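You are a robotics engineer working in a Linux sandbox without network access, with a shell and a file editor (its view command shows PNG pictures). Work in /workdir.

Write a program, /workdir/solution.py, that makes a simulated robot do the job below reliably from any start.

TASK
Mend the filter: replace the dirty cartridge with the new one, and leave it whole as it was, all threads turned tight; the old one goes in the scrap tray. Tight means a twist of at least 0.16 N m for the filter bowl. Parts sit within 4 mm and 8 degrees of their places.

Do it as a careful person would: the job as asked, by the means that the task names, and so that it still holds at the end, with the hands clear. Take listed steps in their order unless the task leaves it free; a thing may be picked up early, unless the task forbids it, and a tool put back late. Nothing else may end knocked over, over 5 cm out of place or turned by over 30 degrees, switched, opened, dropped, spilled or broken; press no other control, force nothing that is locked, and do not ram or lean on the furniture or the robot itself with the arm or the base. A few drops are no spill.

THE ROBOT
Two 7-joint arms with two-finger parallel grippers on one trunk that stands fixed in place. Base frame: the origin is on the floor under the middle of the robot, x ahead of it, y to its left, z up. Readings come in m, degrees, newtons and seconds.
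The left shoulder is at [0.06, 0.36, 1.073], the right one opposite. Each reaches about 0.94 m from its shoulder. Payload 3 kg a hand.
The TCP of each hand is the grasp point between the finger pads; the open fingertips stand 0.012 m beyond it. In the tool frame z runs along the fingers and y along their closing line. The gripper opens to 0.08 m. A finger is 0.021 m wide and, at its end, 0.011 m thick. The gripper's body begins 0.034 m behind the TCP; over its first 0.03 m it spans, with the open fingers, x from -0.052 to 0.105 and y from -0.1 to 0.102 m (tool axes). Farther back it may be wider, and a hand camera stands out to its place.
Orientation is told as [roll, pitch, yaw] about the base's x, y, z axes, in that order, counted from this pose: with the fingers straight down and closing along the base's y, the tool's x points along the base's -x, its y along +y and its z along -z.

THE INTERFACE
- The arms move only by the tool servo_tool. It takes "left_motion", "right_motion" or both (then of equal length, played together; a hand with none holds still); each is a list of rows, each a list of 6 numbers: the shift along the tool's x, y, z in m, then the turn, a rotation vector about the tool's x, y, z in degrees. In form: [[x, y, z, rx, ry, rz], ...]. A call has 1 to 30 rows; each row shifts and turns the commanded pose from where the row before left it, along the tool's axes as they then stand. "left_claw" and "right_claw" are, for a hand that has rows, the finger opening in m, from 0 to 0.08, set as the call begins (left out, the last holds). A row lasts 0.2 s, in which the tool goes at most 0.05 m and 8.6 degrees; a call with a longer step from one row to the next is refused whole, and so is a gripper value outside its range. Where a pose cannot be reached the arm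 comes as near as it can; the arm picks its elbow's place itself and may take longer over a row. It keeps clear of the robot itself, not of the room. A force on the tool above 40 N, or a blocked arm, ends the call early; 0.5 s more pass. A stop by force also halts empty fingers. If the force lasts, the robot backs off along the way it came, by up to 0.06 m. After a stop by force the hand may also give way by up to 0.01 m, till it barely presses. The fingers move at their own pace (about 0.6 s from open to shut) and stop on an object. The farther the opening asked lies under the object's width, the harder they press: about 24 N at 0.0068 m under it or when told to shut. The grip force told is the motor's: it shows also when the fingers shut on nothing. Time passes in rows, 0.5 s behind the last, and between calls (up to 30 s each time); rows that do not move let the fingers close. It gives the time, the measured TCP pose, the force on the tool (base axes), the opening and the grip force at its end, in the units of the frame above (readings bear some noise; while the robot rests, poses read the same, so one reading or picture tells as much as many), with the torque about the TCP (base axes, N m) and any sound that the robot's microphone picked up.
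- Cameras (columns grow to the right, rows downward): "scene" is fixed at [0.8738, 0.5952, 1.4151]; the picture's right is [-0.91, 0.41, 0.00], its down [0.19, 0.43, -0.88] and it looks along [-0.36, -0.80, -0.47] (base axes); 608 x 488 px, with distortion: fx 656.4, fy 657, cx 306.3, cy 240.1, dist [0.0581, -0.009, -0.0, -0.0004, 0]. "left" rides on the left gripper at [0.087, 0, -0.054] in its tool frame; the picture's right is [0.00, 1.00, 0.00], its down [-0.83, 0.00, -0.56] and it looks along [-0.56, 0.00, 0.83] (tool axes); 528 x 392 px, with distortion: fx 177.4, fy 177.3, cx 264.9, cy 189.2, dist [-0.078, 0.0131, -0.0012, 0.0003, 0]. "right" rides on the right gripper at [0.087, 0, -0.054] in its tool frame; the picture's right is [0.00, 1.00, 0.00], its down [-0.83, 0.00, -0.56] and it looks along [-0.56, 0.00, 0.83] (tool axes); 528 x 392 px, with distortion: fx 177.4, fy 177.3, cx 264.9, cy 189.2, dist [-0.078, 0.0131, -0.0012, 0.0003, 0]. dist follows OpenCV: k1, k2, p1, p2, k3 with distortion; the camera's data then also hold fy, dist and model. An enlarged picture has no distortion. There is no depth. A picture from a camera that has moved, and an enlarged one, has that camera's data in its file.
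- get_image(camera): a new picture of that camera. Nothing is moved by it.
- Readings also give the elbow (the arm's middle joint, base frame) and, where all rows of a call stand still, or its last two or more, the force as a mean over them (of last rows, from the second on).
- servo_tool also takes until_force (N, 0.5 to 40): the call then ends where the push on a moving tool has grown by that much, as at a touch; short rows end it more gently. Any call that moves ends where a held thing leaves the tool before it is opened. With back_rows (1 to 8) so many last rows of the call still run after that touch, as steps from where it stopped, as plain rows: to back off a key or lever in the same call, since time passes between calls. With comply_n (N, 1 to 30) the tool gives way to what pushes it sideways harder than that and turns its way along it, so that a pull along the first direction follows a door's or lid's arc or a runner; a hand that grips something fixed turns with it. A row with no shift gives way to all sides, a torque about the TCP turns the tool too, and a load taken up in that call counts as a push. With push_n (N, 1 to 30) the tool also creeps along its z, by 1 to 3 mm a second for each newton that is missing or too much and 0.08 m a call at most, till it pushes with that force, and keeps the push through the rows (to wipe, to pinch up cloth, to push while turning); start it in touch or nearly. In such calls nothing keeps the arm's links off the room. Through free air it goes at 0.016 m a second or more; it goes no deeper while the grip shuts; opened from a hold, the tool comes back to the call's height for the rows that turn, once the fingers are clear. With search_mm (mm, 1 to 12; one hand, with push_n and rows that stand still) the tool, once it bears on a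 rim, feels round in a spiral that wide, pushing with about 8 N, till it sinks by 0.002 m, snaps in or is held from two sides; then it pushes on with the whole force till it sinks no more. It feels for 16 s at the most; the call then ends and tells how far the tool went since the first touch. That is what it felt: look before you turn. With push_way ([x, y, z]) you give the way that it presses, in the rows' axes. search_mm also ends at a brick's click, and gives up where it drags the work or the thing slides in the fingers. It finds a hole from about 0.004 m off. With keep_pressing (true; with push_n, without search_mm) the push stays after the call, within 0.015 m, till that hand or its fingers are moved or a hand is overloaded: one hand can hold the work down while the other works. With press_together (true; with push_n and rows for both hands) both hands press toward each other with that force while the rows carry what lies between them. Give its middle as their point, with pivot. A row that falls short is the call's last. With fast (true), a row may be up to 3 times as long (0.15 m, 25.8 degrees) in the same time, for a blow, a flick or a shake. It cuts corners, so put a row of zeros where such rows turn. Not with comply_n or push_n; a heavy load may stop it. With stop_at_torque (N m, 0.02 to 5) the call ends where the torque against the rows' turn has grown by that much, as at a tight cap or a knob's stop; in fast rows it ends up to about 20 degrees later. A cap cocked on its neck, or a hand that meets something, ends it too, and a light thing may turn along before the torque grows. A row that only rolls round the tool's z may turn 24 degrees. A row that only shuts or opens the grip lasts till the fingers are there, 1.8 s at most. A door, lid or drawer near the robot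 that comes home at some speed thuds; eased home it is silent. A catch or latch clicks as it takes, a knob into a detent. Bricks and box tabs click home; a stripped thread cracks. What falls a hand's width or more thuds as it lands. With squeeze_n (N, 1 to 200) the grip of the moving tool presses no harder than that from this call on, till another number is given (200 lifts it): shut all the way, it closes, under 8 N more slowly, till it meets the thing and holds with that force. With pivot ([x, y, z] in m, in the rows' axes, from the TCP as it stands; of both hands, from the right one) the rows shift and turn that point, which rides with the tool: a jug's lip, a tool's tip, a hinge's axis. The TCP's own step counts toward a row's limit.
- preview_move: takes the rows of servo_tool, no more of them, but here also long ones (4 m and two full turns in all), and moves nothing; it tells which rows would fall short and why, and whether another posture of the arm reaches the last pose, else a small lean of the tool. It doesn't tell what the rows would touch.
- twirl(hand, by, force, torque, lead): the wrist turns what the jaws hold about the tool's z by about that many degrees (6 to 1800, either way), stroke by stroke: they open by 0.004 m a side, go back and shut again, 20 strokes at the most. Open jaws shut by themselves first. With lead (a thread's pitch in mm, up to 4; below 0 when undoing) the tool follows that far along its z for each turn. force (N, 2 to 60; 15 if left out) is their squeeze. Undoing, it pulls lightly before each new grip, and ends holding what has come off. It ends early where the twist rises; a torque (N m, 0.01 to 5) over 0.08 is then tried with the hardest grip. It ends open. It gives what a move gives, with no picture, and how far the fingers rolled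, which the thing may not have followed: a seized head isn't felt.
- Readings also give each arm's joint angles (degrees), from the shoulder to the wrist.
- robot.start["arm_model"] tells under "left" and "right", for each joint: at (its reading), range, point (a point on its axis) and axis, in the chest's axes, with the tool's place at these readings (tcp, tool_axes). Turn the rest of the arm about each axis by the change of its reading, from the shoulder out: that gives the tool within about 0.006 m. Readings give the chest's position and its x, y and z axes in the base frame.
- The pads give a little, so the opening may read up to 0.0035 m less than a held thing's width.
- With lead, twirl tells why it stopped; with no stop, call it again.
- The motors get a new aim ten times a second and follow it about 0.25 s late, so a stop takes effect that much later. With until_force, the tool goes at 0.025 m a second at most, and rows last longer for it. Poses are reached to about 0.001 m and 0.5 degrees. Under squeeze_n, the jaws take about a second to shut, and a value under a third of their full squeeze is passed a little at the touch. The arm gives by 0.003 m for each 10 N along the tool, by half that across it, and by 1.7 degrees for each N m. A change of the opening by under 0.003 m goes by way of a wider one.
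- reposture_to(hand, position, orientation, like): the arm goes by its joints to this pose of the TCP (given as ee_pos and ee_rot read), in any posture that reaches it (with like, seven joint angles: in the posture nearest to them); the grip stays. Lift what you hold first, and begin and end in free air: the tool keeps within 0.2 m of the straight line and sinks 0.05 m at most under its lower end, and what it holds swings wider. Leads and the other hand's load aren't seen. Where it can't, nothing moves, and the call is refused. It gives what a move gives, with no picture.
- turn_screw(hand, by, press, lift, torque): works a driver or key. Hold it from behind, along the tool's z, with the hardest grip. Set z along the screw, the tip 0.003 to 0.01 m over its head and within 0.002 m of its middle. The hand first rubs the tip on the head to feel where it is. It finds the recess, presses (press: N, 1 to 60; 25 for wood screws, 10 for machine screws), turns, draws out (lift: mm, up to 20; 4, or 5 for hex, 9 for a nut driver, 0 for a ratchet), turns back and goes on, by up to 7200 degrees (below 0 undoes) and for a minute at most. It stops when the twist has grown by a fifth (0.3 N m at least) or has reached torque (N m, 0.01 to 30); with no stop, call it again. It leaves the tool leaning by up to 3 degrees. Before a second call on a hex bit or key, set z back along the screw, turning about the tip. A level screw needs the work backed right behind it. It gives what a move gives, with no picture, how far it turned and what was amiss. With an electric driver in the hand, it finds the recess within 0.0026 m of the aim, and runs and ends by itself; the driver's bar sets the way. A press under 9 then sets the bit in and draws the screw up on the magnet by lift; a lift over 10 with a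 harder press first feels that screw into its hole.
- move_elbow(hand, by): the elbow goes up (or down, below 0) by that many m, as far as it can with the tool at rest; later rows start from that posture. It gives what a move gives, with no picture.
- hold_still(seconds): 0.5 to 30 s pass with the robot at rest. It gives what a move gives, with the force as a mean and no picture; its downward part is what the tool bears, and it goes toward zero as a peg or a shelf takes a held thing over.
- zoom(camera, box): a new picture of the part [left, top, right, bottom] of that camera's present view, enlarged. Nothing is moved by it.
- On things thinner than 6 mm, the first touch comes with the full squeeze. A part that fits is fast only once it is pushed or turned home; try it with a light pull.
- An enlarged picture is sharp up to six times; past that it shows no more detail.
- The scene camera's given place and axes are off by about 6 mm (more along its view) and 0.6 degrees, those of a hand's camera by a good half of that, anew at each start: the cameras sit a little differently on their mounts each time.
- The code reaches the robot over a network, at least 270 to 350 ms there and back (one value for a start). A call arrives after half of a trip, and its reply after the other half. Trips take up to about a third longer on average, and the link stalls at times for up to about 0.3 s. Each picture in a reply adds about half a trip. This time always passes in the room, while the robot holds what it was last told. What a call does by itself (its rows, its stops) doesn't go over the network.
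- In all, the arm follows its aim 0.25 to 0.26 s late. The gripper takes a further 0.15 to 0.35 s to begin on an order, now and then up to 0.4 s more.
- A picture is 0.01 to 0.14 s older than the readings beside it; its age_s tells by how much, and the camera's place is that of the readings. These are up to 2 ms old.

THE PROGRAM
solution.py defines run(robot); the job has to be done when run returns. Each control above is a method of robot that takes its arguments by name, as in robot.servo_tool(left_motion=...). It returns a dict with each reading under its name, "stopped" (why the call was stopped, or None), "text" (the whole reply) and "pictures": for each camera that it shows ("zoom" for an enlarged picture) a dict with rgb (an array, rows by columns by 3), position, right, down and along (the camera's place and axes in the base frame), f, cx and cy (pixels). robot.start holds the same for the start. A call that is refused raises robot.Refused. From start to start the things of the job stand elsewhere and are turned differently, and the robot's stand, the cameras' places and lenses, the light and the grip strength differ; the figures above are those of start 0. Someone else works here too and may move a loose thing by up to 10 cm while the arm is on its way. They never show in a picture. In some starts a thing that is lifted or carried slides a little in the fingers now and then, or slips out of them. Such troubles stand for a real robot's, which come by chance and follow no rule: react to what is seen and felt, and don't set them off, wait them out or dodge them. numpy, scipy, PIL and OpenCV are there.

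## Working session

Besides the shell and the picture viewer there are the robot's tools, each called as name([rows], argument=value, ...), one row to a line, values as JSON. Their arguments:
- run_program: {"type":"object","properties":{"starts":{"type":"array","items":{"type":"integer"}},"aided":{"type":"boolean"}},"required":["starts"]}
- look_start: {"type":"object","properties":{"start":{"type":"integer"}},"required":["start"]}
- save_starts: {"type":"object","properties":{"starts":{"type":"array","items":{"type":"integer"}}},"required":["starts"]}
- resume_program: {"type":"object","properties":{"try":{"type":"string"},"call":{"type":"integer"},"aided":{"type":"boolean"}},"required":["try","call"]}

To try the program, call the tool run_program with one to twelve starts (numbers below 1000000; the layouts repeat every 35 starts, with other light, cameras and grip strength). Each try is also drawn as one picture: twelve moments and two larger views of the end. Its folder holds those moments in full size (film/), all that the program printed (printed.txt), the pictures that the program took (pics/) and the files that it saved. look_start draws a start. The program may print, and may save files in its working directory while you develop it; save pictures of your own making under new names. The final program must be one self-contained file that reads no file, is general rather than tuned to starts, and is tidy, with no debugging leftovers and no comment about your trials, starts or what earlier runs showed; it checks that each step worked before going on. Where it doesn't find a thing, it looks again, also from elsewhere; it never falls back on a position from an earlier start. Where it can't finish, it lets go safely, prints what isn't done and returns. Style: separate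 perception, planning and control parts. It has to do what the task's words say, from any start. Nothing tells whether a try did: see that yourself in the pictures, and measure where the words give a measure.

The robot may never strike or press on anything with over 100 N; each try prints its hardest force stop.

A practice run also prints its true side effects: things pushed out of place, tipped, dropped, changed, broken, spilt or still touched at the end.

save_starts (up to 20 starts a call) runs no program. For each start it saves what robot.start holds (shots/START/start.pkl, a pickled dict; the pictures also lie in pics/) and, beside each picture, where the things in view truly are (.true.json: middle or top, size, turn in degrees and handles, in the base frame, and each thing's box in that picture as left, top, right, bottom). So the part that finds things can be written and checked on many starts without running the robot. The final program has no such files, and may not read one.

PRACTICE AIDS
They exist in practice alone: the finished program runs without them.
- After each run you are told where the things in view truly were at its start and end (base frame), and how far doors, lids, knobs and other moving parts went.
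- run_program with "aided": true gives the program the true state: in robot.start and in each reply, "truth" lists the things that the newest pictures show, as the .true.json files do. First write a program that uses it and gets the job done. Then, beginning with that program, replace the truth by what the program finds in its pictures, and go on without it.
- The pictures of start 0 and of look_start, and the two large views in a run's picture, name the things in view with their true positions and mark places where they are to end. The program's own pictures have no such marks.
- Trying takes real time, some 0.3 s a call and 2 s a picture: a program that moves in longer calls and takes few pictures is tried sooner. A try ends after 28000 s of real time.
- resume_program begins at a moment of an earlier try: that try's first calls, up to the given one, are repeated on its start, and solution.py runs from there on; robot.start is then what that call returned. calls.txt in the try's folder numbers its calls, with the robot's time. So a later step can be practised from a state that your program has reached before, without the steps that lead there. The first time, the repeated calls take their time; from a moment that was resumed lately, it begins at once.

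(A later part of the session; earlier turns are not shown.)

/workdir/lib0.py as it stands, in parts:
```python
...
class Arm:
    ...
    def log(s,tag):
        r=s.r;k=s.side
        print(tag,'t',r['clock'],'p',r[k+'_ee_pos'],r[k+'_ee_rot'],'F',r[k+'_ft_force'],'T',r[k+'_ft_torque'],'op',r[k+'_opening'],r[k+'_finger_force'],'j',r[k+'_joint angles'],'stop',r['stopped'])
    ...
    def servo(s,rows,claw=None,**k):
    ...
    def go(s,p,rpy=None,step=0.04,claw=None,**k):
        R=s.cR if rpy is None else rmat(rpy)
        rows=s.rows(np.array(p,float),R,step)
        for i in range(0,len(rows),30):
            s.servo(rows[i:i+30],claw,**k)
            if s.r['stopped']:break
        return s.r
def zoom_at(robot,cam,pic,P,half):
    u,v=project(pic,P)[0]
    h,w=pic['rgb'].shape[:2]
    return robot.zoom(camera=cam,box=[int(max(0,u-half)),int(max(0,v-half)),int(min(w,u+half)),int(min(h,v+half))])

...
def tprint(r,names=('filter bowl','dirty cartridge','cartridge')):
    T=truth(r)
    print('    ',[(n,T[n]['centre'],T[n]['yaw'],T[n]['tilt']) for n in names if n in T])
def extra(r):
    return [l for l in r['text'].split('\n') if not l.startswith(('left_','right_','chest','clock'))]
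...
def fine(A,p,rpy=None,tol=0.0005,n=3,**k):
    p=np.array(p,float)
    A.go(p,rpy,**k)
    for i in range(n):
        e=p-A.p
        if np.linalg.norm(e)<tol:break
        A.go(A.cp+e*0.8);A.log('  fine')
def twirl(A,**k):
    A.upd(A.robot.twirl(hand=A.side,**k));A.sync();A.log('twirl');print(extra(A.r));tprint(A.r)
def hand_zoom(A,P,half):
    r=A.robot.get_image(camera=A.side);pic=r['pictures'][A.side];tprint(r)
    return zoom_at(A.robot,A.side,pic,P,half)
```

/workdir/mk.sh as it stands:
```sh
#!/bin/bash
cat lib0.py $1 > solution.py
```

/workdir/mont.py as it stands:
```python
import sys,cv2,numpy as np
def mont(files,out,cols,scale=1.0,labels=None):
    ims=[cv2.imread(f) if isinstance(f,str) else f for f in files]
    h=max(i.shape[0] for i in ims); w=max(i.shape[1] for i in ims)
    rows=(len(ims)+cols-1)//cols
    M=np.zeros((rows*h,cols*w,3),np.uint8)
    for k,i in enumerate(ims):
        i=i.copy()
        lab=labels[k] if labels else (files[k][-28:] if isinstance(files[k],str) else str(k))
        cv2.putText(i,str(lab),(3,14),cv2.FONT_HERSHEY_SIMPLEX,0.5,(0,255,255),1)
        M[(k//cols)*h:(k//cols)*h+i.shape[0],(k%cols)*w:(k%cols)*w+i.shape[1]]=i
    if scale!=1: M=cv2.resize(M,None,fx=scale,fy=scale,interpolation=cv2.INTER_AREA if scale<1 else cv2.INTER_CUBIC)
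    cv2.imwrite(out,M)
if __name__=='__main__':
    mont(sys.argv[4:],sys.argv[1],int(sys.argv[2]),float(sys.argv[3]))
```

run_program(starts=[0], aided=true)

```text
start 0: the program ran to its end; ended at 81 s after 15 calls; force stops 0; side effects: vf bowl is still touched; picture: runs/005_start0/film.png
truly, at the start (base frame, m): cartridge middle [0.57, 0.037, 0.872], turned 19.0 degrees; filter bowl middle [0.74, -0.065, 0.91], turned -90.0 degrees; dirty cartridge middle [0.74, -0.065, 0.91], turned -90.0 degrees; scrap top [0.594, -0.085, 0.854], turned -70.0 degrees; blue t-shirt middle [0.632, 0.219, 0.876]; scrap tray middle [0.594, -0.085, 0.861], turned -70.0 degrees; cup pallet middle [0.85, 0.395, 0.875], turned -90.0 degrees
truly, at the end (base frame, m): cartridge middle [0.57, 0.037, 0.872], turned 19.0 degrees; filter bowl middle [0.74, -0.066, 0.995], turned -89.0 degrees; dirty cartridge middle [0.74, -0.065, 0.91], turned -90.0 degrees; scrap top [0.594, -0.085, 0.854], turned -70.0 degrees; scrap tray middle [0.594, -0.085, 0.861], turned -70.0 degrees; blue t-shirt middle [0.632, 0.219, 0.876]; cup pallet middle [0.85, 0.395, 0.875], turned -90.0 degrees
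 0.1 j [17.9, 43.9, 7.8, 75.7, -6.2, 60.8, 26.6] stop None
  fine t 6.6 p [0.7403, -0.0654, 0.9227] [0.0, 0.0, 0.0] F [0.2, 1.0, -0.2] T [-0.01, -0.01, 0.0] op 0.08 0.1 j [17.8, 43.9, 7.8, 75.4, -6.2, 61.1, 26.5] stop None
down t 6.6 p [0.7403, -0.0654, 0.9227] [0.0, 0.0, 0.0] F [0.2, 1.0, -0.2] T [-0.01, -0.01, 0.0] op 0.08 0.1 j [17.8, 43.9, 7.8, 75.4, -6.2, 61.1, 26.5] stop None
twirl t 41.4 p [0.7399, -0.0652, 0.9253] [0.1, -0.1, 179.4] F [0.4, 0.5, -0.2] T [0.02, 0.03, 0.0] op 0.0748 0.1 j [0.0, 49.0, 34.3, 74.3, -28.0, 65.1, -142.7] stop None
['fingers rolled: -360.0', 'strokes: 4']
     [('filter bowl', [0.74, -0.065, 0.912], -89.0, 0), ('dirty cartridge', [0.74, -0.065, 0.91], -90.0, 0), ('cartridge', [0.57, 0.037, 0.872], 19.0, 0)]
     [('filter bowl', [0.74, -0.065, 0.912], -89.0, 0), ('dirty cartridge', [0.74, -0.065, 0.91], -90.0, 0), ('cartridge', [0.57, 0.037, 0.872], 19.0, 0)]
twirl t 74.1 p [0.7399, -0.064, 0.9331] [0.4, 0.3, 179.4] F [0.4, -0.3, 0.2] T [-0.05, 0.01, 0.03] op 0.0498 18.8 j [1.8, 47.6, 31.8, 74.2, -25.9, 65.1, -143.4] stop it has come off its thread and is still held
['fingers rolled: -360.0', 'strokes: 3', 'stopped: it has come off its thread and is still held']
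     [('filter bowl', [0.74, -0.064, 0.92], -89.0, 0), ('dirty cartridge', [0.74, -0.065, 0.91], -90.0, 0), ('cartridge', [0.57, 0.037, 0.872], 19.0, 0)]
     [('filter bowl', [0.74, -0.064, 0.92], -89.0, 0), ('dirty cartridge', [0.74, -0.065, 0.91], -90.0, 0), ('cartridge', [0.57, 0.037, 0.872], 19.0, 0)]
hold t 76.3 p [0.7399, -0.064, 0.933] [0.4, 0.3, 179.4] F [-0.4, 0.5, -0.4] T [-0.03, 0.0, -0.01] op 0.0497 24.1 j [1.8, 47.6, 31.8, 74.2, -26.0, 65.1, -143.4] stop None
pull t 77.3 p [0.7396, -0.0645, 0.9378] [0.4, 0.3, 179.4] F [-0.3, 0.7, 0.0] T [-0.01, 0.0, 0.01] op 0.0497 24.4 j [1.7, 47.2, 31.9, 74.3, -25.8, 65.5, -143.5] stop None
     [('filter bowl', [0.739, -0.064, 0.924], -89.0, 0), ('dirty cartridge', [0.74, -0.065, 0.91], -90.0, 0), ('cartridge', [0.57, 0.037, 0.872], 19.0, 0)]
lift t 79.5 p [0.7399, -0.0658, 1.0083] [0.4, 0.3, 179.4] F [0.0, -0.4, -0.1] T [0.02, 0.01, 0.01] op 0.0497 23.3 j [1.8, 43.6, 33.2, 69.8, -23.8, 73.1, -145.0] stop None
     [('filter bowl', [0.74, -0.066, 0.995], -89.0, 0), ('dirty cartridge', [0.74, -0.065, 0.91], -90.0, 0), ('cartridge', [0.57, 0.037, 0.872], 19.0, 0)]
     [('filter bowl', [0.74, -0.066, 0.995], -89.0, 0), ('dirty cartridge', [0.74, -0.065, 0.91], -90.0, 0), ('cartridge', [0.57, 0.037, 0.872], 19.0, 0)]
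```

```bash
cd /workdir; D=$(ls -d runs/* | tail -1); cat $D/printed.txt $D/calls.txt; python3 mont.py v/a.png 3 1 $(ls $D/pics/*.png | grep -v 000_)
```

```text
above t 2.5 p [0.7404, -0.0668, 1.0013] [-0.1, 0.1, 0.0] F [0.0, 0.8, 0.2] T [0.01, -0.03, 0.03] op 0.08 0.1 j [17.6, 39.8, 8.3, 70.7, -5.7, 70.0, 26.0] stop None
  fine t 4.7 p [0.7395, -0.0647, 0.9217] [0.0, 0.0, 0.0] F [-0.7, 0.5, 0.2] T [-0.02, 0.02, 0.01] op 0.08 0.1 j [17.9, 43.9, 7.8, 75.7, -6.2, 60.8, 26.6] stop None
  fine t 5.6 p [0.7394, -0.0648, 0.9215] [0.0, 0.0, 0.0] F [0.4, 0.3, -0.9] T [-0.02, 0.01, 0.01] op 0.08 0.1 j [17.9, 43.9, 7.8, 75.7, -6.2, 60.8, 26.6] stop None
  fine t 6.6 p [0.7403, -0.0654, 0.9227] [0.0, 0.0, 0.0] F [0.2, 1.0, -0.2] T [-0.01, -0.01, 0.0] op 0.08 0.1 j [17.8, 43.9, 7.8, 75.4, -6.2, 61.1, 26.5] stop None
down t 6.6 p [0.7403, -0.0654, 0.9227] [0.0, 0.0, 0.0] F [0.2, 1.0, -0.2] T [-0.01, -0.01, 0.0] op 0.08 0.1 j [17.8, 43.9, 7.8, 75.4, -6.2, 61.1, 26.5] stop None
twirl t 41.4 p [0.7399, -0.0652, 0.9253] [0.1, -0.1, 179.4] F [0.4, 0.5, -0.2] T [0.02, 0.03, 0.0] op 0.0748 0.1 j [0.0, 49.0, 34.3, 74.3, -28.0, 65.1, -142.7] stop None
['fingers rolled: -360.0', 'strokes: 4']
     [('filter bowl', [0.74, -0.065, 0.912], -89.0, 0), ('dirty cartridge', [0.74, -0.065, 0.91], -90.0, 0), ('cartridge', [0.57, 0.037, 0.872], 19.0, 0)]
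     [('filter bowl', [0.74, -0.065, 0.912], -89.0, 0), ('dirty cartridge', [0.74, -0.065, 0.91], -90.0, 0), ('cartridge', [0.57, 0.037, 0.872], 19.0, 0)]
twirl t 74.1 p [0.7399, -0.064, 0.9331] [0.4, 0.3, 179.4] F [0.4, -0.3, 0.2] T [-0.05, 0.01, 0.03] op 0.0498 18.8 j [1.8, 47.6, 31.8, 74.2, -25.9, 65.1, -143.4] stop it has come off its thread and is still held
['fingers rolled: -360.0', 'strokes: 3', 'stopped: it has come off its thread and is still held']
     [('filter bowl', [0.74, -0.064, 0.92], -89.0, 0), ('dirty cartridge', [0.74, -0.065, 0.91], -90.0, 0), ('cartridge', [0.57, 0.037, 0.872], 19.0, 0)]
     [('filter bowl', [0.74, -0.064, 0.92], -89.0, 0), ('dirty cartridge', [0.74, -0.065, 0.91], -90.0, 0), ('cartridge', [0.57, 0.037, 0.872], 19.0, 0)]
hold t 76.3 p [0.7399, -0.064, 0.933] [0.4, 0.3, 179.4] F [-0.4, 0.5, -0.4] T [-0.03, 0.0, -0.01] op 0.0497 24.1 j [1.8, 47.6, 31.8, 74.2, -26.0, 65.1, -143.4] stop None
pull t 77.3 p [0.7396, -0.0645, 0.9378] [0.4, 0.3, 179.4] F [-0.3, 0.7, 0.0] T [-0.01, 0.0, 0.01] op 0.0497 24.4 j [1.7, 47.2, 31.9, 74.3, -25.8, 65.5, -143.5] stop None
     [('filter bowl', [0.739, -0.064, 0.924], -89.0, 0), ('dirty cartridge', [0.74, -0.065, 0.91], -90.0, 0), ('cartridge', [0.57, 0.037, 0.872], 19.0, 0)]
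lift t 79.5 p [0.7399, -0.0658, 1.0083] [0.4, 0.3, 179.4] F [0.0, -0.4, -0.1] T [0.02, 0.01, 0.01] op 0.0497 23.3 j [1.8, 43.6, 33.2, 69.8, -23.8, 73.1, -145.0] stop None
     [('filter bowl', [0.74, -0.066, 0.995], -89.0, 0), ('dirty cartridge', [0.74, -0.065, 0.91], -90.0, 0), ('cartridge', [0.57, 0.037, 0.872], 19.0, 0)]
     [('filter bowl', [0.74, -0.066, 0.995], -89.0, 0), ('dirty cartridge', [0.74, -0.065, 0.91], -90.0, 0), ('cartridge', [0.57, 0.037, 0.872], 19.0, 0)]
1 2.5 s servo_tool
2 3.7 s servo_tool
3 4.7 s servo_tool
4 5.6 s servo_tool
5 6.6 s servo_tool
6 41.4 s twirl
7 41.7 s zoom
8 74.1 s twirl
9 74.4 s zoom
10 76.3 s hold_still
11 77.3 s servo_tool
12 79.5 s servo_tool
13 79.8 s zoom
14 80.2 s get_image
15 80.6 s zoom
```

View /workdir/v/a.png

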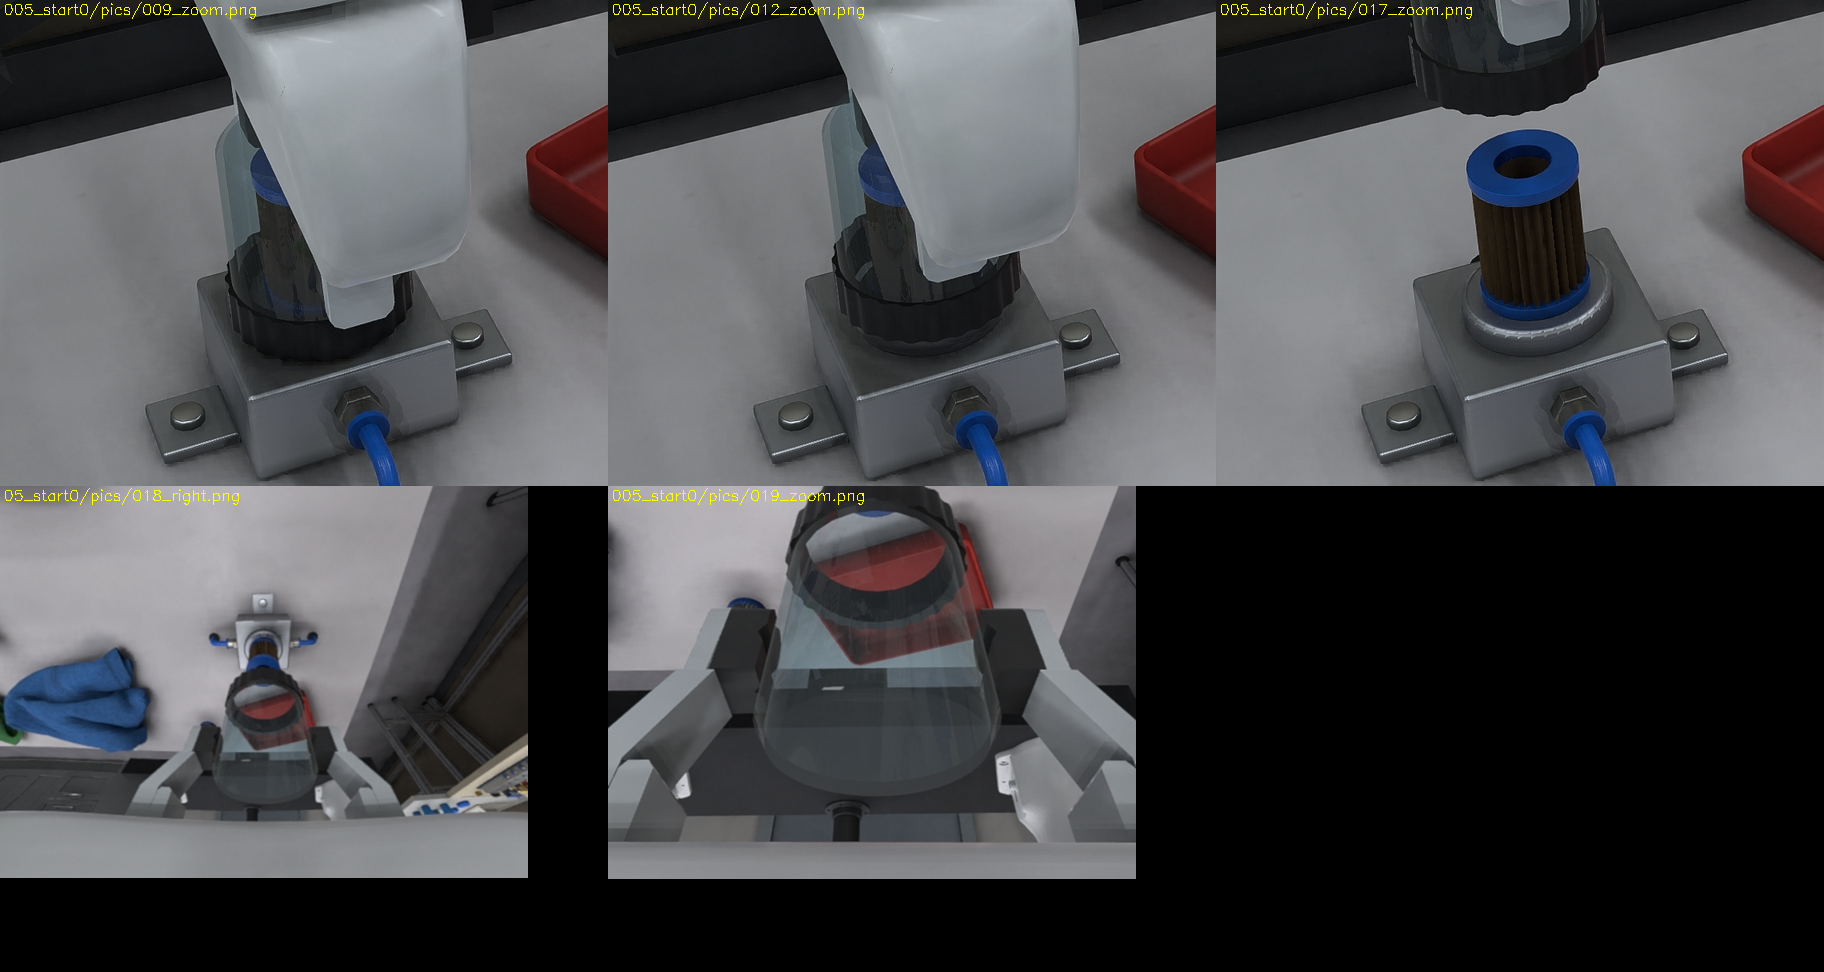

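```bash
cd /workdir; cat > e4.py <<'E'
def run(robot):
    b=np.array([0.74,-0.065,0.91])
    sc=robot.get_image(camera='scene')['pictures']['scene']
    A=Arm(robot,'right')
    A.go([0.74,-0.065,1.01],[0,0,0]);A.log('turned');tprint(A.r)
    A.go([0.69,0.03,1.01]);A.go([0.69,0.03,0.905]);A.log('over');tprint(A.r)
    A.go([0.69,0.03,0.885],until_force=3,step=0.003);A.log('down');tprint(A.r);print(extra(A.r))
    A.servo(Z,claw=0.08);A.log('open');tprint(A.r)
    A.go([0.69,0.03,1.0]);A.go([0.74,-0.065,1.0])
    fine(A,[0.74,-0.065,0.922])
    A.servo(Z,claw=0.0,squeeze_n=15);A.log('grip');tprint(A.r)
    hand_zoom(A,A.p,60)
    for i in range(8):
        A.servo([[0,0,-0.002,0,0,0]]+Z*3);A.log('pull');tprint(A.r);print(extra(A.r))
    A.go([0.74,-0.065,1.0],step=0.01);A.log('up');tprint(A.r)
    hand_zoom(A,A.p,60)
    zoom_at(robot,'scene',sc,b,55)
    A.go([0.594,-0.085,1.0]);A.go([0.594,-0.085,0.9])
    A.go([0.594,-0.085,0.88],until_force=3,step=0.003);A.log('down');tprint(A.r);print(extra(A.r))
    A.servo(Z,claw=0.05);A.log('open');tprint(A.r)
    A.go([0.594,-0.085,1.0]);A.go([0.74,-0.065,1.0]);A.go([0.76,-0.065,0.94])
    hand_zoom(A,[0.74,-0.065,0.89],45)
    zoom_at(robot,'scene',sc,[0.74,-0.065,0.89],40)
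E
./mk.sh e4.py
```

```text
(no output)
```

resume_program(try="005_start0", call=12, aided=true)

```text
start 0: the program ran to its end; ended at 129 s after 36 calls; force stops 0; side effects: none; picture: runs/006_start0/film.png
truly, at the start (base frame, m): cartridge middle [0.57, 0.037, 0.872], turned 19.0 degrees; filter bowl middle [0.74, -0.065, 0.91], turned -90.0 degrees; dirty cartridge middle [0.74, -0.065, 0.91], turned -90.0 degrees; scrap top [0.594, -0.085, 0.854], turned -70.0 degrees; blue t-shirt middle [0.632, 0.219, 0.876]; scrap tray middle [0.594, -0.085, 0.861], turned -70.0 degrees; cup pallet middle [0.85, 0.395, 0.875], turned -90.0 degrees
truly, at the end (base frame, m): cartridge middle [0.57, 0.037, 0.872], turned 19.0 degrees; filter bowl middle [0.691, 0.031, 0.88], turned 90.0 degrees; dirty cartridge middle [0.592, -0.086, 0.876], turned -90.0 degrees; scrap top [0.594, -0.085, 0.854], turned -70.0 degrees; scrap tray middle [0.594, -0.085, 0.861], turned -70.0 degrees; blue t-shirt middle [0.632, 0.219, 0.876]; cup pallet middle [0.85, 0.395, 0.875], turned -90.0 degrees
 turn about the tool's z of: [100.0, -250.0]"]
pull t 111.6 p [0.7409, -0.0651, 0.9363] [0.1, 0.1, -0.2] F [-0.5, 0.5, -0.9] T [-0.03, -0.02, 0.01] op 0.0302 14.1 j [20.4, 43.1, 4.3, 74.6, -3.2, 62.5, 25.2] stop None
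     [('filter bowl', [0.691, 0.031, 0.88], 90.0, 0), ('dirty cartridge', [0.741, -0.065, 0.924], -90.0, 0), ('cartridge', [0.57, 0.037, 0.872], 19.0, 0)]
["right joints allow a turn about the tool's z of: [100.0, -250.0]"]
pull t 113.2 p [0.7402, -0.0653, 0.9372] [0.1, 0.1, -0.2] F [-1.3, -0.3, -0.4] T [0.0, 0.03, -0.04] op 0.0302 14.2 j [20.4, 42.8, 4.3, 74.9, -3.2, 62.5, 25.2] stop None
     [('filter bowl', [0.691, 0.031, 0.88], 90.0, 0), ('dirty cartridge', [0.74, -0.065, 0.925], -90.0, 0), ('cartridge', [0.57, 0.037, 0.872], 19.0, 0)]
["right joints allow a turn about the tool's z of: [100.0, -250.0]"]
up t 115.3 p [0.7387, -0.0645, 1.0001] [0.1, 0.1, -0.2] F [0.3, -0.3, 0.0] T [-0.03, 0.01, -0.02] op 0.0302 14.3 j [20.4, 39.3, 4.5, 71.4, -2.9, 69.4, 25.1] stop None
     [('filter bowl', [0.691, 0.031, 0.88], 90.0, 0), ('dirty cartridge', [0.738, -0.065, 0.988], -90.0, 0), ('cartridge', [0.57, 0.037, 0.872], 19.0, 0)]
     [('filter bowl', [0.691, 0.031, 0.88], 90.0, 0), ('dirty cartridge', [0.738, -0.065, 0.988], -90.0, 0), ('cartridge', [0.57, 0.037, 0.872], 19.0, 0)]
down t 121.8 p [0.5928, -0.0851, 0.8883] [0.0, 0.1, -0.2] F [0.2, 0.1, 0.0] T [0.0, -0.02, 0.04] op 0.0302 14.1 j [21.7, 22.9, 5.7, 116.5, -3.3, 40.8, 29.6] stop stopped in row 6 (right hand): the force on the tool changed by as much as was asked; the commanded pose now lies on the row's line, as far along as the tool got
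     [('filter bowl', [0.691, 0.031, 0.88], 90.0, 0), ('dirty cartridge', [0.593, -0.085, 0.876], -90.0, 0), ('cartridge', [0.57, 0.037, 0.872], 19.0, 0)]
["right joints allow a turn about the tool's z of: [130.0, -270.0]", "stopped in row 6 (right hand): the force on the tool changed by as much as was asked; the commanded pose now lies on the row's line, as far along as the tool got"]
open t 123.1 p [0.5924, -0.0854, 0.8882] [0.0, 0.1, -0.2] F [-0.7, 0.0, 0.3] T [0.0, 0.02, -0.02] op 0.0501 0.0 j [21.7, 22.8, 5.7, 116.6, -3.3, 40.8, 29.6] stop None
     [('filter bowl', [0.691, 0.031, 0.88], 90.0, 0), ('dirty cartridge', [0.592, -0.086, 0.876], -90.0, 0), ('cartridge', [0.57, 0.037, 0.872], 19.0, 0)]
     [('filter bowl', [0.691, 0.031, 0.88], 90.0, 0), ('dirty cartridge', [0.592, -0.086, 0.876], -90.0, 0), ('cartridge', [0.57, 0.037, 0.872], 19.0, 0)]
```

```bash
cd /workdir; D=$(ls -d runs/* | tail -1); cat $D/printed.txt; tail -3 $D/calls.txt; ls $D/pics; python3 mont.py v/a.png 3 1 $(ls $D/pics/*.png | tail -8)
```

```text
turned t 84.6 p [0.739, -0.0636, 1.0099] [0.3, 0.1, 0.2] F [0.2, 0.2, -0.6] T [0.01, 0.0, -0.02] op 0.0498 23.5 j [20.2, 39.2, 4.9, 70.3, -3.0, 70.7, 24.7] stop None
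     [('filter bowl', [0.74, -0.064, 0.998], 91.0, 0), ('dirty cartridge', [0.74, -0.065, 0.91], -90.0, 0), ('cartridge', [0.57, 0.037, 0.872], 19.0, 0)]
over t 87.5 p [0.6929, 0.0318, 0.9022] [0.0, 0.0, -0.1] F [0.2, -0.2, -0.6] T [-0.02, 0.01, 0.04] op 0.0498 23.7 j [27.7, 46.0, 5.6, 74.8, -4.7, 59.4, 34.2] stop None
     [('filter bowl', [0.693, 0.032, 0.89], 90.0, 0), ('dirty cartridge', [0.74, -0.065, 0.91], -90.0, 0), ('cartridge', [0.57, 0.037, 0.872], 19.0, 0)]
down t 89.5 p [0.6914, 0.0312, 0.8924] [0.1, 0.1, -0.2] F [0.3, -0.1, 0.6] T [0.03, 0.01, -0.01] op 0.0498 23.9 j [27.7, 46.3, 5.6, 75.7, -4.7, 58.2, 34.2] stop stopped in row 6 (right hand): the force on the tool changed by as much as was asked; the commanded pose now lies on the row's line, as far along as the tool got
     [('filter bowl', [0.692, 0.031, 0.88], 90.0, 0), ('dirty cartridge', [0.74, -0.065, 0.91], -90.0, 0), ('cartridge', [0.57, 0.037, 0.872], 19.0, 0)]
["right joints allow a turn about the tool's z of: [100.0, -260.0]", "stopped in row 6 (right hand): the force on the tool changed by as much as was asked; the commanded pose now lies on the row's line, as far along as the tool got"]
open t 90.9 p [0.6906, 0.0309, 0.8923] [0.1, 0.1, -0.2] F [0.3, -0.1, 0.2] T [-0.02, 0.01, -0.02] op 0.0798 0.0 j [27.7, 46.2, 5.6, 76.0, -4.7, 58.1, 34.2] stop None
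     [('filter bowl', [0.691, 0.031, 0.88], 90.0, 0), ('dirty cartridge', [0.74, -0.065, 0.91], -90.0, 0), ('cartridge', [0.57, 0.037, 0.872], 19.0, 0)]
  fine t 95.9 p [0.7391, -0.0648, 0.9222] [0.1, 0.1, -0.2] F [0.6, -0.3, 0.5] T [-0.01, 0.02, -0.03] op 0.0798 0.0 j [20.4, 43.6, 4.3, 75.7, -3.3, 60.8, 25.3] stop None
  fine t 96.9 p [0.7401, -0.0651, 0.9224] [0.1, 0.1, -0.2] F [-0.1, -0.3, 1.0] T [-0.01, 0.01, 0.02] op 0.0798 0.0 j [20.4, 43.8, 4.3, 75.5, -3.3, 60.9, 25.2] stop None
grip t 99.7 p [0.7401, -0.0652, 0.9223] [0.1, 0.1, -0.2] F [-0.6, 0.1, 0.6] T [-0.04, 0.01, 0.01] op 0.0302 13.9 j [20.4, 43.8, 4.3, 75.5, -3.3, 60.9, 25.2] stop None
     [('filter bowl', [0.691, 0.031, 0.88], 90.0, 0), ('dirty cartridge', [0.74, -0.065, 0.91], -90.0, 0), ('cartridge', [0.57, 0.037, 0.872], 19.0, 0)]
     [('filter bowl', [0.691, 0.031, 0.88], 90.0, 0), ('dirty cartridge', [0.74, -0.065, 0.91], -90.0, 0), ('cartridge', [0.57, 0.037, 0.872], 19.0, 0)]
pull t 102.1 p [0.7398, -0.0661, 0.9243] [0.1, 0.1, -0.2] F [0.5, 0.8, 0.5] T [-0.01, -0.01, 0.01] op 0.0302 14.1 j [20.3, 43.5, 4.3, 75.7, -3.3, 61.0, 25.1] stop None
     [('filter bowl', [0.691, 0.031, 0.88], 90.0, 0), ('dirty cartridge', [0.74, -0.066, 0.912], -90.0, 0), ('cartridge', [0.57, 0.037, 0.872], 19.0, 0)]
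["right joints allow a turn about the tool's z of: [100.0, -250.0]"]
pull t 103.7 p [0.7402, -0.0659, 0.9259] [0.1, 0.1, -0.2] F [0.6, -0.4, -0.3] T [-0.01, 0.02, 0.0] op 0.0302 14.1 j [20.3, 43.5, 4.3, 75.4, -3.2, 61.3, 25.1] stop None
     [('filter bowl', [0.691, 0.031, 0.88], 90.0, 0), ('dirty cartridge', [0.74, -0.066, 0.914], -90.0, 0), ('cartridge', [0.57, 0.037, 0.872], 19.0, 0)]
["right joints allow a turn about the tool's z of: [100.0, -250.0]"]
pull t 105.3 p [0.741, -0.066, 0.9271] [0.1, 0.1, -0.2] F [0.9, 0.4, -0.3] T [-0.03, 0.02, -0.01] op 0.0302 13.8 j [20.3, 43.5, 4.3, 75.2, -3.2, 61.5, 25.1] stop None
     [('filter bowl', [0.691, 0.031, 0.88], 90.0, 0), ('dirty cartridge', [0.74, -0.066, 0.915], -90.0, 0), ('cartridge', [0.57, 0.037, 0.872], 19.0, 0)]
["right joints allow a turn about the tool's z of: [100.0, -250.0]"]
pull t 106.8 p [0.7412, -0.066, 0.9292] [0.2, 0.2, -0.2] F [-1.3, 3.0, -0.1] T [0.03, 0.01, -0.04] op 0.0302 14.6 j [20.2, 43.5, 4.3, 74.9, -3.1, 61.8, 25.0] stop None
     [('filter bowl', [0.691, 0.031, 0.88], 90.0, 0), ('dirty cartridge', [0.741, -0.066, 0.917], -90.0, 0), ('cartridge', [0.57, 0.037, 0.872], 19.0, 0)]
["right joints allow a turn about the tool's z of: [100.0, -250.0]"]
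pull t 108.4 p [0.7408, -0.0663, 0.9318] [0.1, 0.1, -0.2] F [-0.4, 0.3, -0.5] T [0.02, 0.03, 0.03] op 0.0302 13.8 j [20.3, 43.2, 4.3, 75.0, -3.2, 62.0, 25.1] stop None
     [('filter bowl', [0.691, 0.031, 0.88], 90.0, 0), ('dirty cartridge', [0.741, -0.066, 0.92], -90.0, 0), ('cartridge', [0.57, 0.037, 0.872], 19.0, 0)]
["right joints allow a turn about the tool's z of: [100.0, -250.0]"]
pull t 110.0 p [0.7416, -0.0664, 0.9343] [0.1, 0.1, -0.2] F [-0.8, 0.2, 0.2] T [0.04, 0.04, -0.04] op 0.0302 14.4 j [20.2, 43.2, 4.3, 74.6, -3.2, 62.3, 25.0] stop None
     [('filter bowl', [0.691, 0.031, 0.88], 90.0, 0), ('dirty cartridge', [0.741, -0.066, 0.922], -90.0, 0), ('cartridge', [0.57, 0.037, 0.872], 19.0, 0)]
["right joints allow a turn about the tool's z of: [100.0, -250.0]"]
pull t 111.6 p [0.7409, -0.0651, 0.9363] [0.1, 0.1, -0.2] F [-0.5, 0.5, -0.9] T [-0.03, -0.02, 0.01] op 0.0302 14.1 j [20.4, 43.1, 4.3, 74.6, -3.2, 62.5, 25.2] stop None
     [('filter bowl', [0.691, 0.031, 0.88], 90.0, 0), ('dirty cartridge', [0.741, -0.065, 0.924], -90.0, 0), ('cartridge', [0.57, 0.037, 0.872], 19.0, 0)]
["right joints allow a turn about the tool's z of: [100.0, -250.0]"]
pull t 113.2 p [0.7402, -0.0653, 0.9372] [0.1, 0.1, -0.2] F [-1.3, -0.3, -0.4] T [0.0, 0.03, -0.04] op 0.0302 14.2 j [20.4, 42.8, 4.3, 74.9, -3.2, 62.5, 25.2] stop None
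     [('filter bowl', [0.691, 0.031, 0.88], 90.0, 0), ('dirty cartridge', [0.74, -0.065, 0.925], -90.0, 0), ('cartridge', [0.57, 0.037, 0.872], 19.0, 0)]
["right joints allow a turn about the tool's z of: [100.0, -250.0]"]
up t 115.3 p [0.7387, -0.0645, 1.0001] [0.1, 0.1, -0.2] F [0.3, -0.3, 0.0] T [-0.03, 0.01, -0.02] op 0.0302 14.3 j [20.4, 39.3, 4.5, 71.4, -2.9, 69.4, 25.1] stop None
     [('filter bowl', [0.691, 0.031, 0.88], 90.0, 0), ('dirty cartridge', [0.738, -0.065, 0.988], -90.0, 0), ('cartridge', [0.57, 0.037, 0.872], 19.0, 0)]
     [('filter bowl', [0.691, 0.031, 0.88], 90.0, 0), ('dirty cartridge', [0.738, -0.065, 0.988], -90.0, 0), ('cartridge', [0.57, 0.037, 0.872], 19.0, 0)]
down t 121.8 p [0.5928, -0.0851, 0.8883] [0.0, 0.1, -0.2] F [0.2, 0.1, 0.0] T [0.0, -0.02, 0.04] op 0.0302 14.1 j [21.7, 22.9, 5.7, 116.5, -3.3, 40.8, 29.6] stop stopped in row 6 (right hand): the force on the tool changed by as much as was asked; the commanded pose now lies on the row's line, as far along as the tool got
     [('filter bowl', [0.691, 0.031, 0.88], 90.0, 0), ('dirty cartridge', [0.593, -0.085, 0.876], -90.0, 0), ('cartridge', [0.57, 0.037, 0.872], 19.0, 0)]
["right joints allow a turn about the tool's z of: [130.0, -270.0]", "stopped in row 6 (right hand): the force on the tool changed by as much as was asked; the commanded pose now lies on the row's line, as far along as the tool got"]
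open t 123.1 p [0.5924, -0.0854, 0.8882] [0.0, 0.1, -0.2] F [-0.7, 0.0, 0.3] T [0.0, 0.02, -0.02] op 0.0501 0.0 j [21.7, 22.8, 5.7, 116.6, -3.3, 40.8, 29.6] stop None
     [('filter bowl', [0.691, 0.031, 0.88], 90.0, 0), ('dirty cartridge', [0.592, -0.086, 0.876], -90.0, 0), ('cartridge', [0.57, 0.037, 0.872], 19.0, 0)]
     [('filter bowl', [0.691, 0.031, 0.88], 90.0, 0), ('dirty cartridge', [0.592, -0.086, 0.876], -90.0, 0), ('cartridge', [0.57, 0.037, 0.872], 19.0, 0)]
46 127.5 s get_image
47 128.0 s zoom
48 128.4 s zoom
018_scene.json
018_scene.png
033_right.json
033_right.png
034_zoom.json
034_zoom.png
046_right.json
046_right.png
047_zoom.json
047_zoom.png
049_zoom.json
049_zoom.png
058_right.json
058_right.png
059_zoom.json
059_zoom.png
060_zoom.json
060_zoom.png
```

View /workdir/v/a.png

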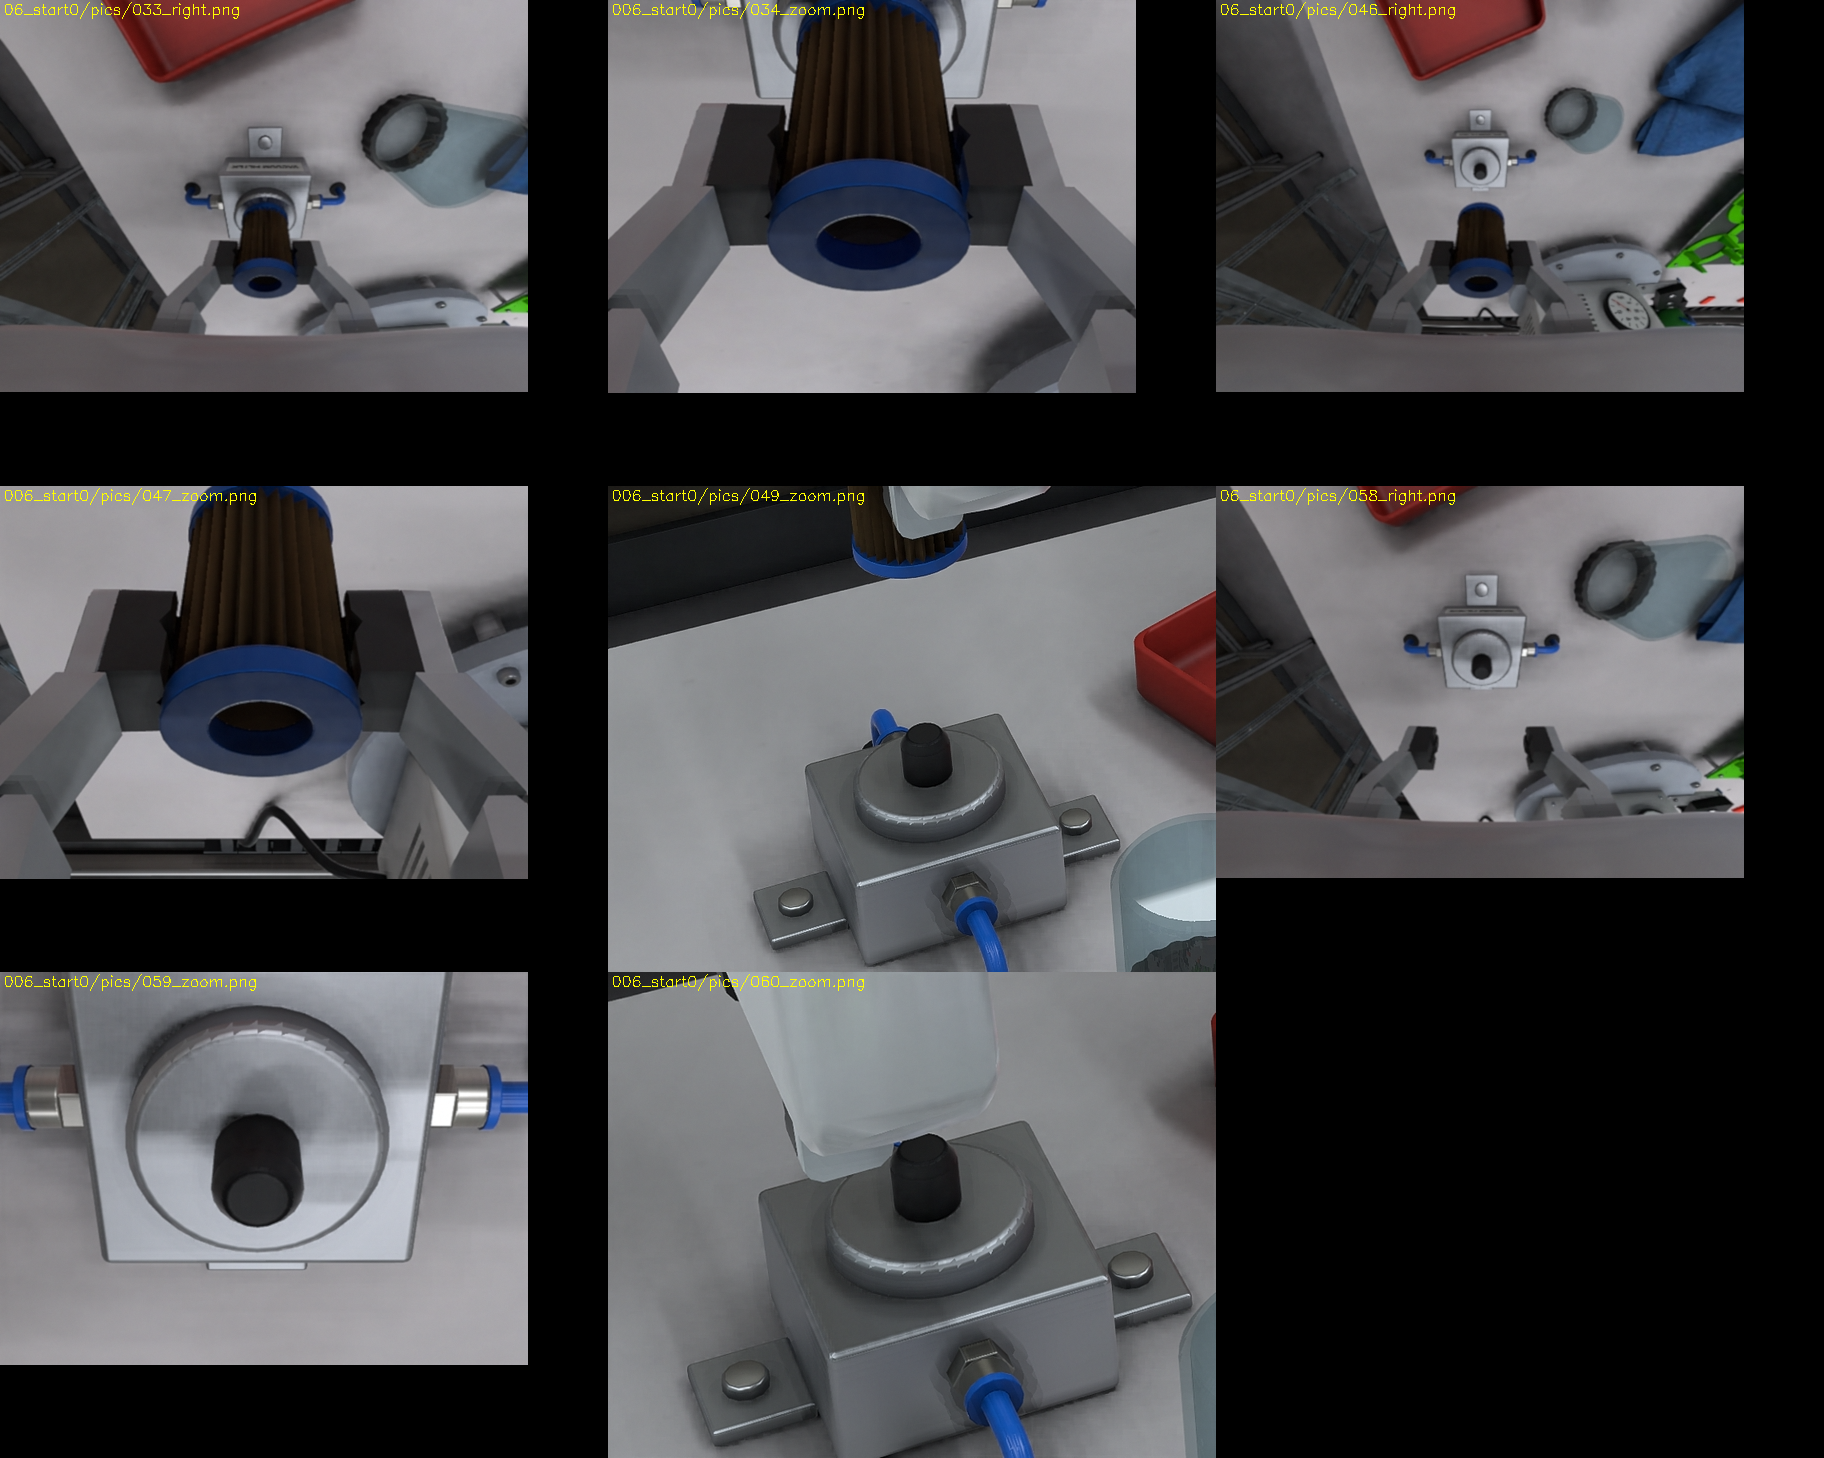

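```bash
cd /workdir; cat > e5.py <<'E'
def run(robot):
    b=np.array([0.74,-0.065,0.91])
    sc=robot.get_image(camera='scene')['pictures']['scene']
    A=Arm(robot,'right')
    A.go([0.74,-0.065,1.0],[0,0,0]);A.go([0.57,0.037,1.0],claw=0.06)
    fine(A,[0.57,0.037,0.884])
    A.servo(Z,claw=0.0,squeeze_n=15);A.log('grip');tprint(A.r)
    A.go([0.57,0.037,1.0]);A.go([0.74,-0.065,1.0]);fine(A,[0.74,-0.065,0.945]);tprint(A.r)
    A.go(A.cp-[0,0,0.03],until_force=4,step=0.003);A.log('down');tprint(A.r);print(extra(A.r))
    A.servo(Z,claw=0.05);A.log('open');tprint(A.r)
    A.go([0.74,-0.065,1.0]);A.go([0.691,0.031,1.0],claw=0.08);fine(A,[0.691,0.031,0.8925])
    A.servo(Z,claw=0.0,squeeze_n=25);A.log('grip');tprint(A.r)
    A.go([0.691,0.031,1.0]);A.go([0.74,-0.065,1.0],[0,0,170]);fine(A,[0.74,-0.065,0.935]);tprint(A.r)
    A.go(A.cp-[0,0,0.016],until_force=4,step=0.002);A.log('down');tprint(A.r);print(extra(A.r))
    zoom_at(robot,'scene',sc,b,55)
    for i in range(4):
        twirl(A,by=360,force=20,lead=2,torque=0.25)
        if A.r['stopped']:break
    A.go(A.cp+[0,0,0.08],claw=0.08)
    r=zoom_at(robot,'scene',sc,b,55);tprint(r)
E
./mk.sh e5.py
```

```text
(no output)
```

resume_program(try="006_start0", call=48, aided=true)

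```text
start 0: the program ran to its end; ended at 228 s after 32 calls; force stops 0; side effects: none; picture: runs/007_start0/film.png
truly, at the start (base frame, m): cartridge middle [0.57, 0.037, 0.872], turned 19.0 degrees; filter bowl middle [0.74, -0.065, 0.91], turned -90.0 degrees; dirty cartridge middle [0.74, -0.065, 0.91], turned -90.0 degrees; scrap top [0.594, -0.085, 0.854], turned -70.0 degrees; blue t-shirt middle [0.632, 0.219, 0.876]; scrap tray middle [0.594, -0.085, 0.861], turned -70.0 degrees; cup pallet middle [0.85, 0.395, 0.875], turned -90.0 degrees
truly, at the end (base frame, m): cartridge middle [0.739, -0.066, 0.91], turned 19.0 degrees; filter bowl middle [0.74, -0.065, 0.91], turned -97.0 degrees; dirty cartridge middle [0.592, -0.085, 0.876], turned -90.0 degrees; scrap top [0.594, -0.085, 0.854], turned -70.0 degrees; scrap tray middle [0.594, -0.085, 0.861], turned -70.0 degrees; blue t-shirt middle [0.632, 0.219, 0.876]; cup pallet middle [0.85, 0.395, 0.875], turned -90.0 degrees
 [0.0, -0.1, 0.0] F [-0.7, -0.5, 0.3] T [-0.01, 0.03, 0.01] op 0.0799 0.1 j [27.8, 46.3, 5.5, 75.8, -4.7, 58.1, 34.0] stop None
grip t 156.6 p [0.6917, 0.0305, 0.8922] [0.0, -0.1, 0.0] F [0.3, -0.2, -0.2] T [0.0, 0.0, 0.04] op 0.0497 24.4 j [27.8, 46.3, 5.5, 75.8, -4.7, 58.1, 34.0] stop None
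     [('filter bowl', [0.692, 0.03, 0.88], 91.0, 0), ('dirty cartridge', [0.592, -0.085, 0.876], -90.0, 0), ('cartridge', [0.739, -0.066, 0.91], 19.0, 0)]
  fine t 165.3 p [0.7402, -0.065, 0.9351] [0.1, -0.2, 170.1] F [-0.8, -0.2, -0.4] T [0.03, 0.0, -0.01] op 0.0497 24.0 j [3.0, 47.1, 29.7, 73.9, -23.5, 65.3, -135.4] stop None
     [('filter bowl', [0.74, -0.065, 0.923], -99.0, 0), ('dirty cartridge', [0.592, -0.085, 0.876], -90.0, 0), ('cartridge', [0.739, -0.066, 0.91], 19.0, 0)]
down t 167.4 p [0.7398, -0.0653, 0.9267] [0.1, -0.3, 170.1] F [0.4, -0.9, -1.0] T [0.04, 0.05, 0.02] op 0.0497 24.5 j [3.1, 47.6, 29.6, 74.3, -23.7, 64.5, -135.3] stop stopped in row 7 (right hand): the force on the tool changed by as much as was asked; the commanded pose now lies on the row's line, as far along as the tool got
     [('filter bowl', [0.74, -0.065, 0.914], -99.0, 0), ('dirty cartridge', [0.592, -0.085, 0.876], -90.0, 0), ('cartridge', [0.739, -0.066, 0.91], 19.0, 0)]
["right joints allow a turn about the tool's z of: [280.0, -80.0]", "stopped in row 7 (right hand): the force on the tool changed by as much as was asked; the commanded pose now lies on the row's line, as far along as the tool got"]
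twirl t 187.8 p [0.7401, -0.065, 0.9244] [0.2, 0.5, -10.1] F [-0.2, 0.3, -1.1] T [0.01, -0.01, 0.01] op 0.075 0.0 j [23.4, 43.7, 0.0, 75.0, 0.4, 61.6, 33.2] stop None
['fingers rolled: 360.0', 'strokes: 3']
     [('filter bowl', [0.74, -0.065, 0.912], -100.0, 0), ('dirty cartridge', [0.592, -0.085, 0.876], -90.0, 0), ('cartridge', [0.739, -0.066, 0.91], 19.0, 0)]
twirl t 225.8 p [0.74, -0.0655, 0.9236] [0.7, -0.5, 53.6] F [-0.2, -0.9, 0.1] T [0.02, 0.0, 0.01] op 0.075 0.0 j [14.9, 44.0, 11.7, 75.7, -8.3, 61.1, -26.2] stop the twist at the wrist rose to the torque asked for
['fingers rolled: 314.0', 'strokes: 4', 'stopped: the twist at the wrist rose to the torque asked for']
     [('filter bowl', [0.74, -0.065, 0.91], -97.0, 0), ('dirty cartridge', [0.592, -0.085, 0.876], -90.0, 0), ('cartridge', [0.739, -0.066, 0.91], 19.0, 0)]
     [('filter bowl', [0.74, -0.065, 0.91], -97.0, 0), ('dirty cartridge', [0.592, -0.085, 0.876], -90.0, 0), ('cartridge', [0.739, -0.066, 0.91], 19.0, 0)]
```

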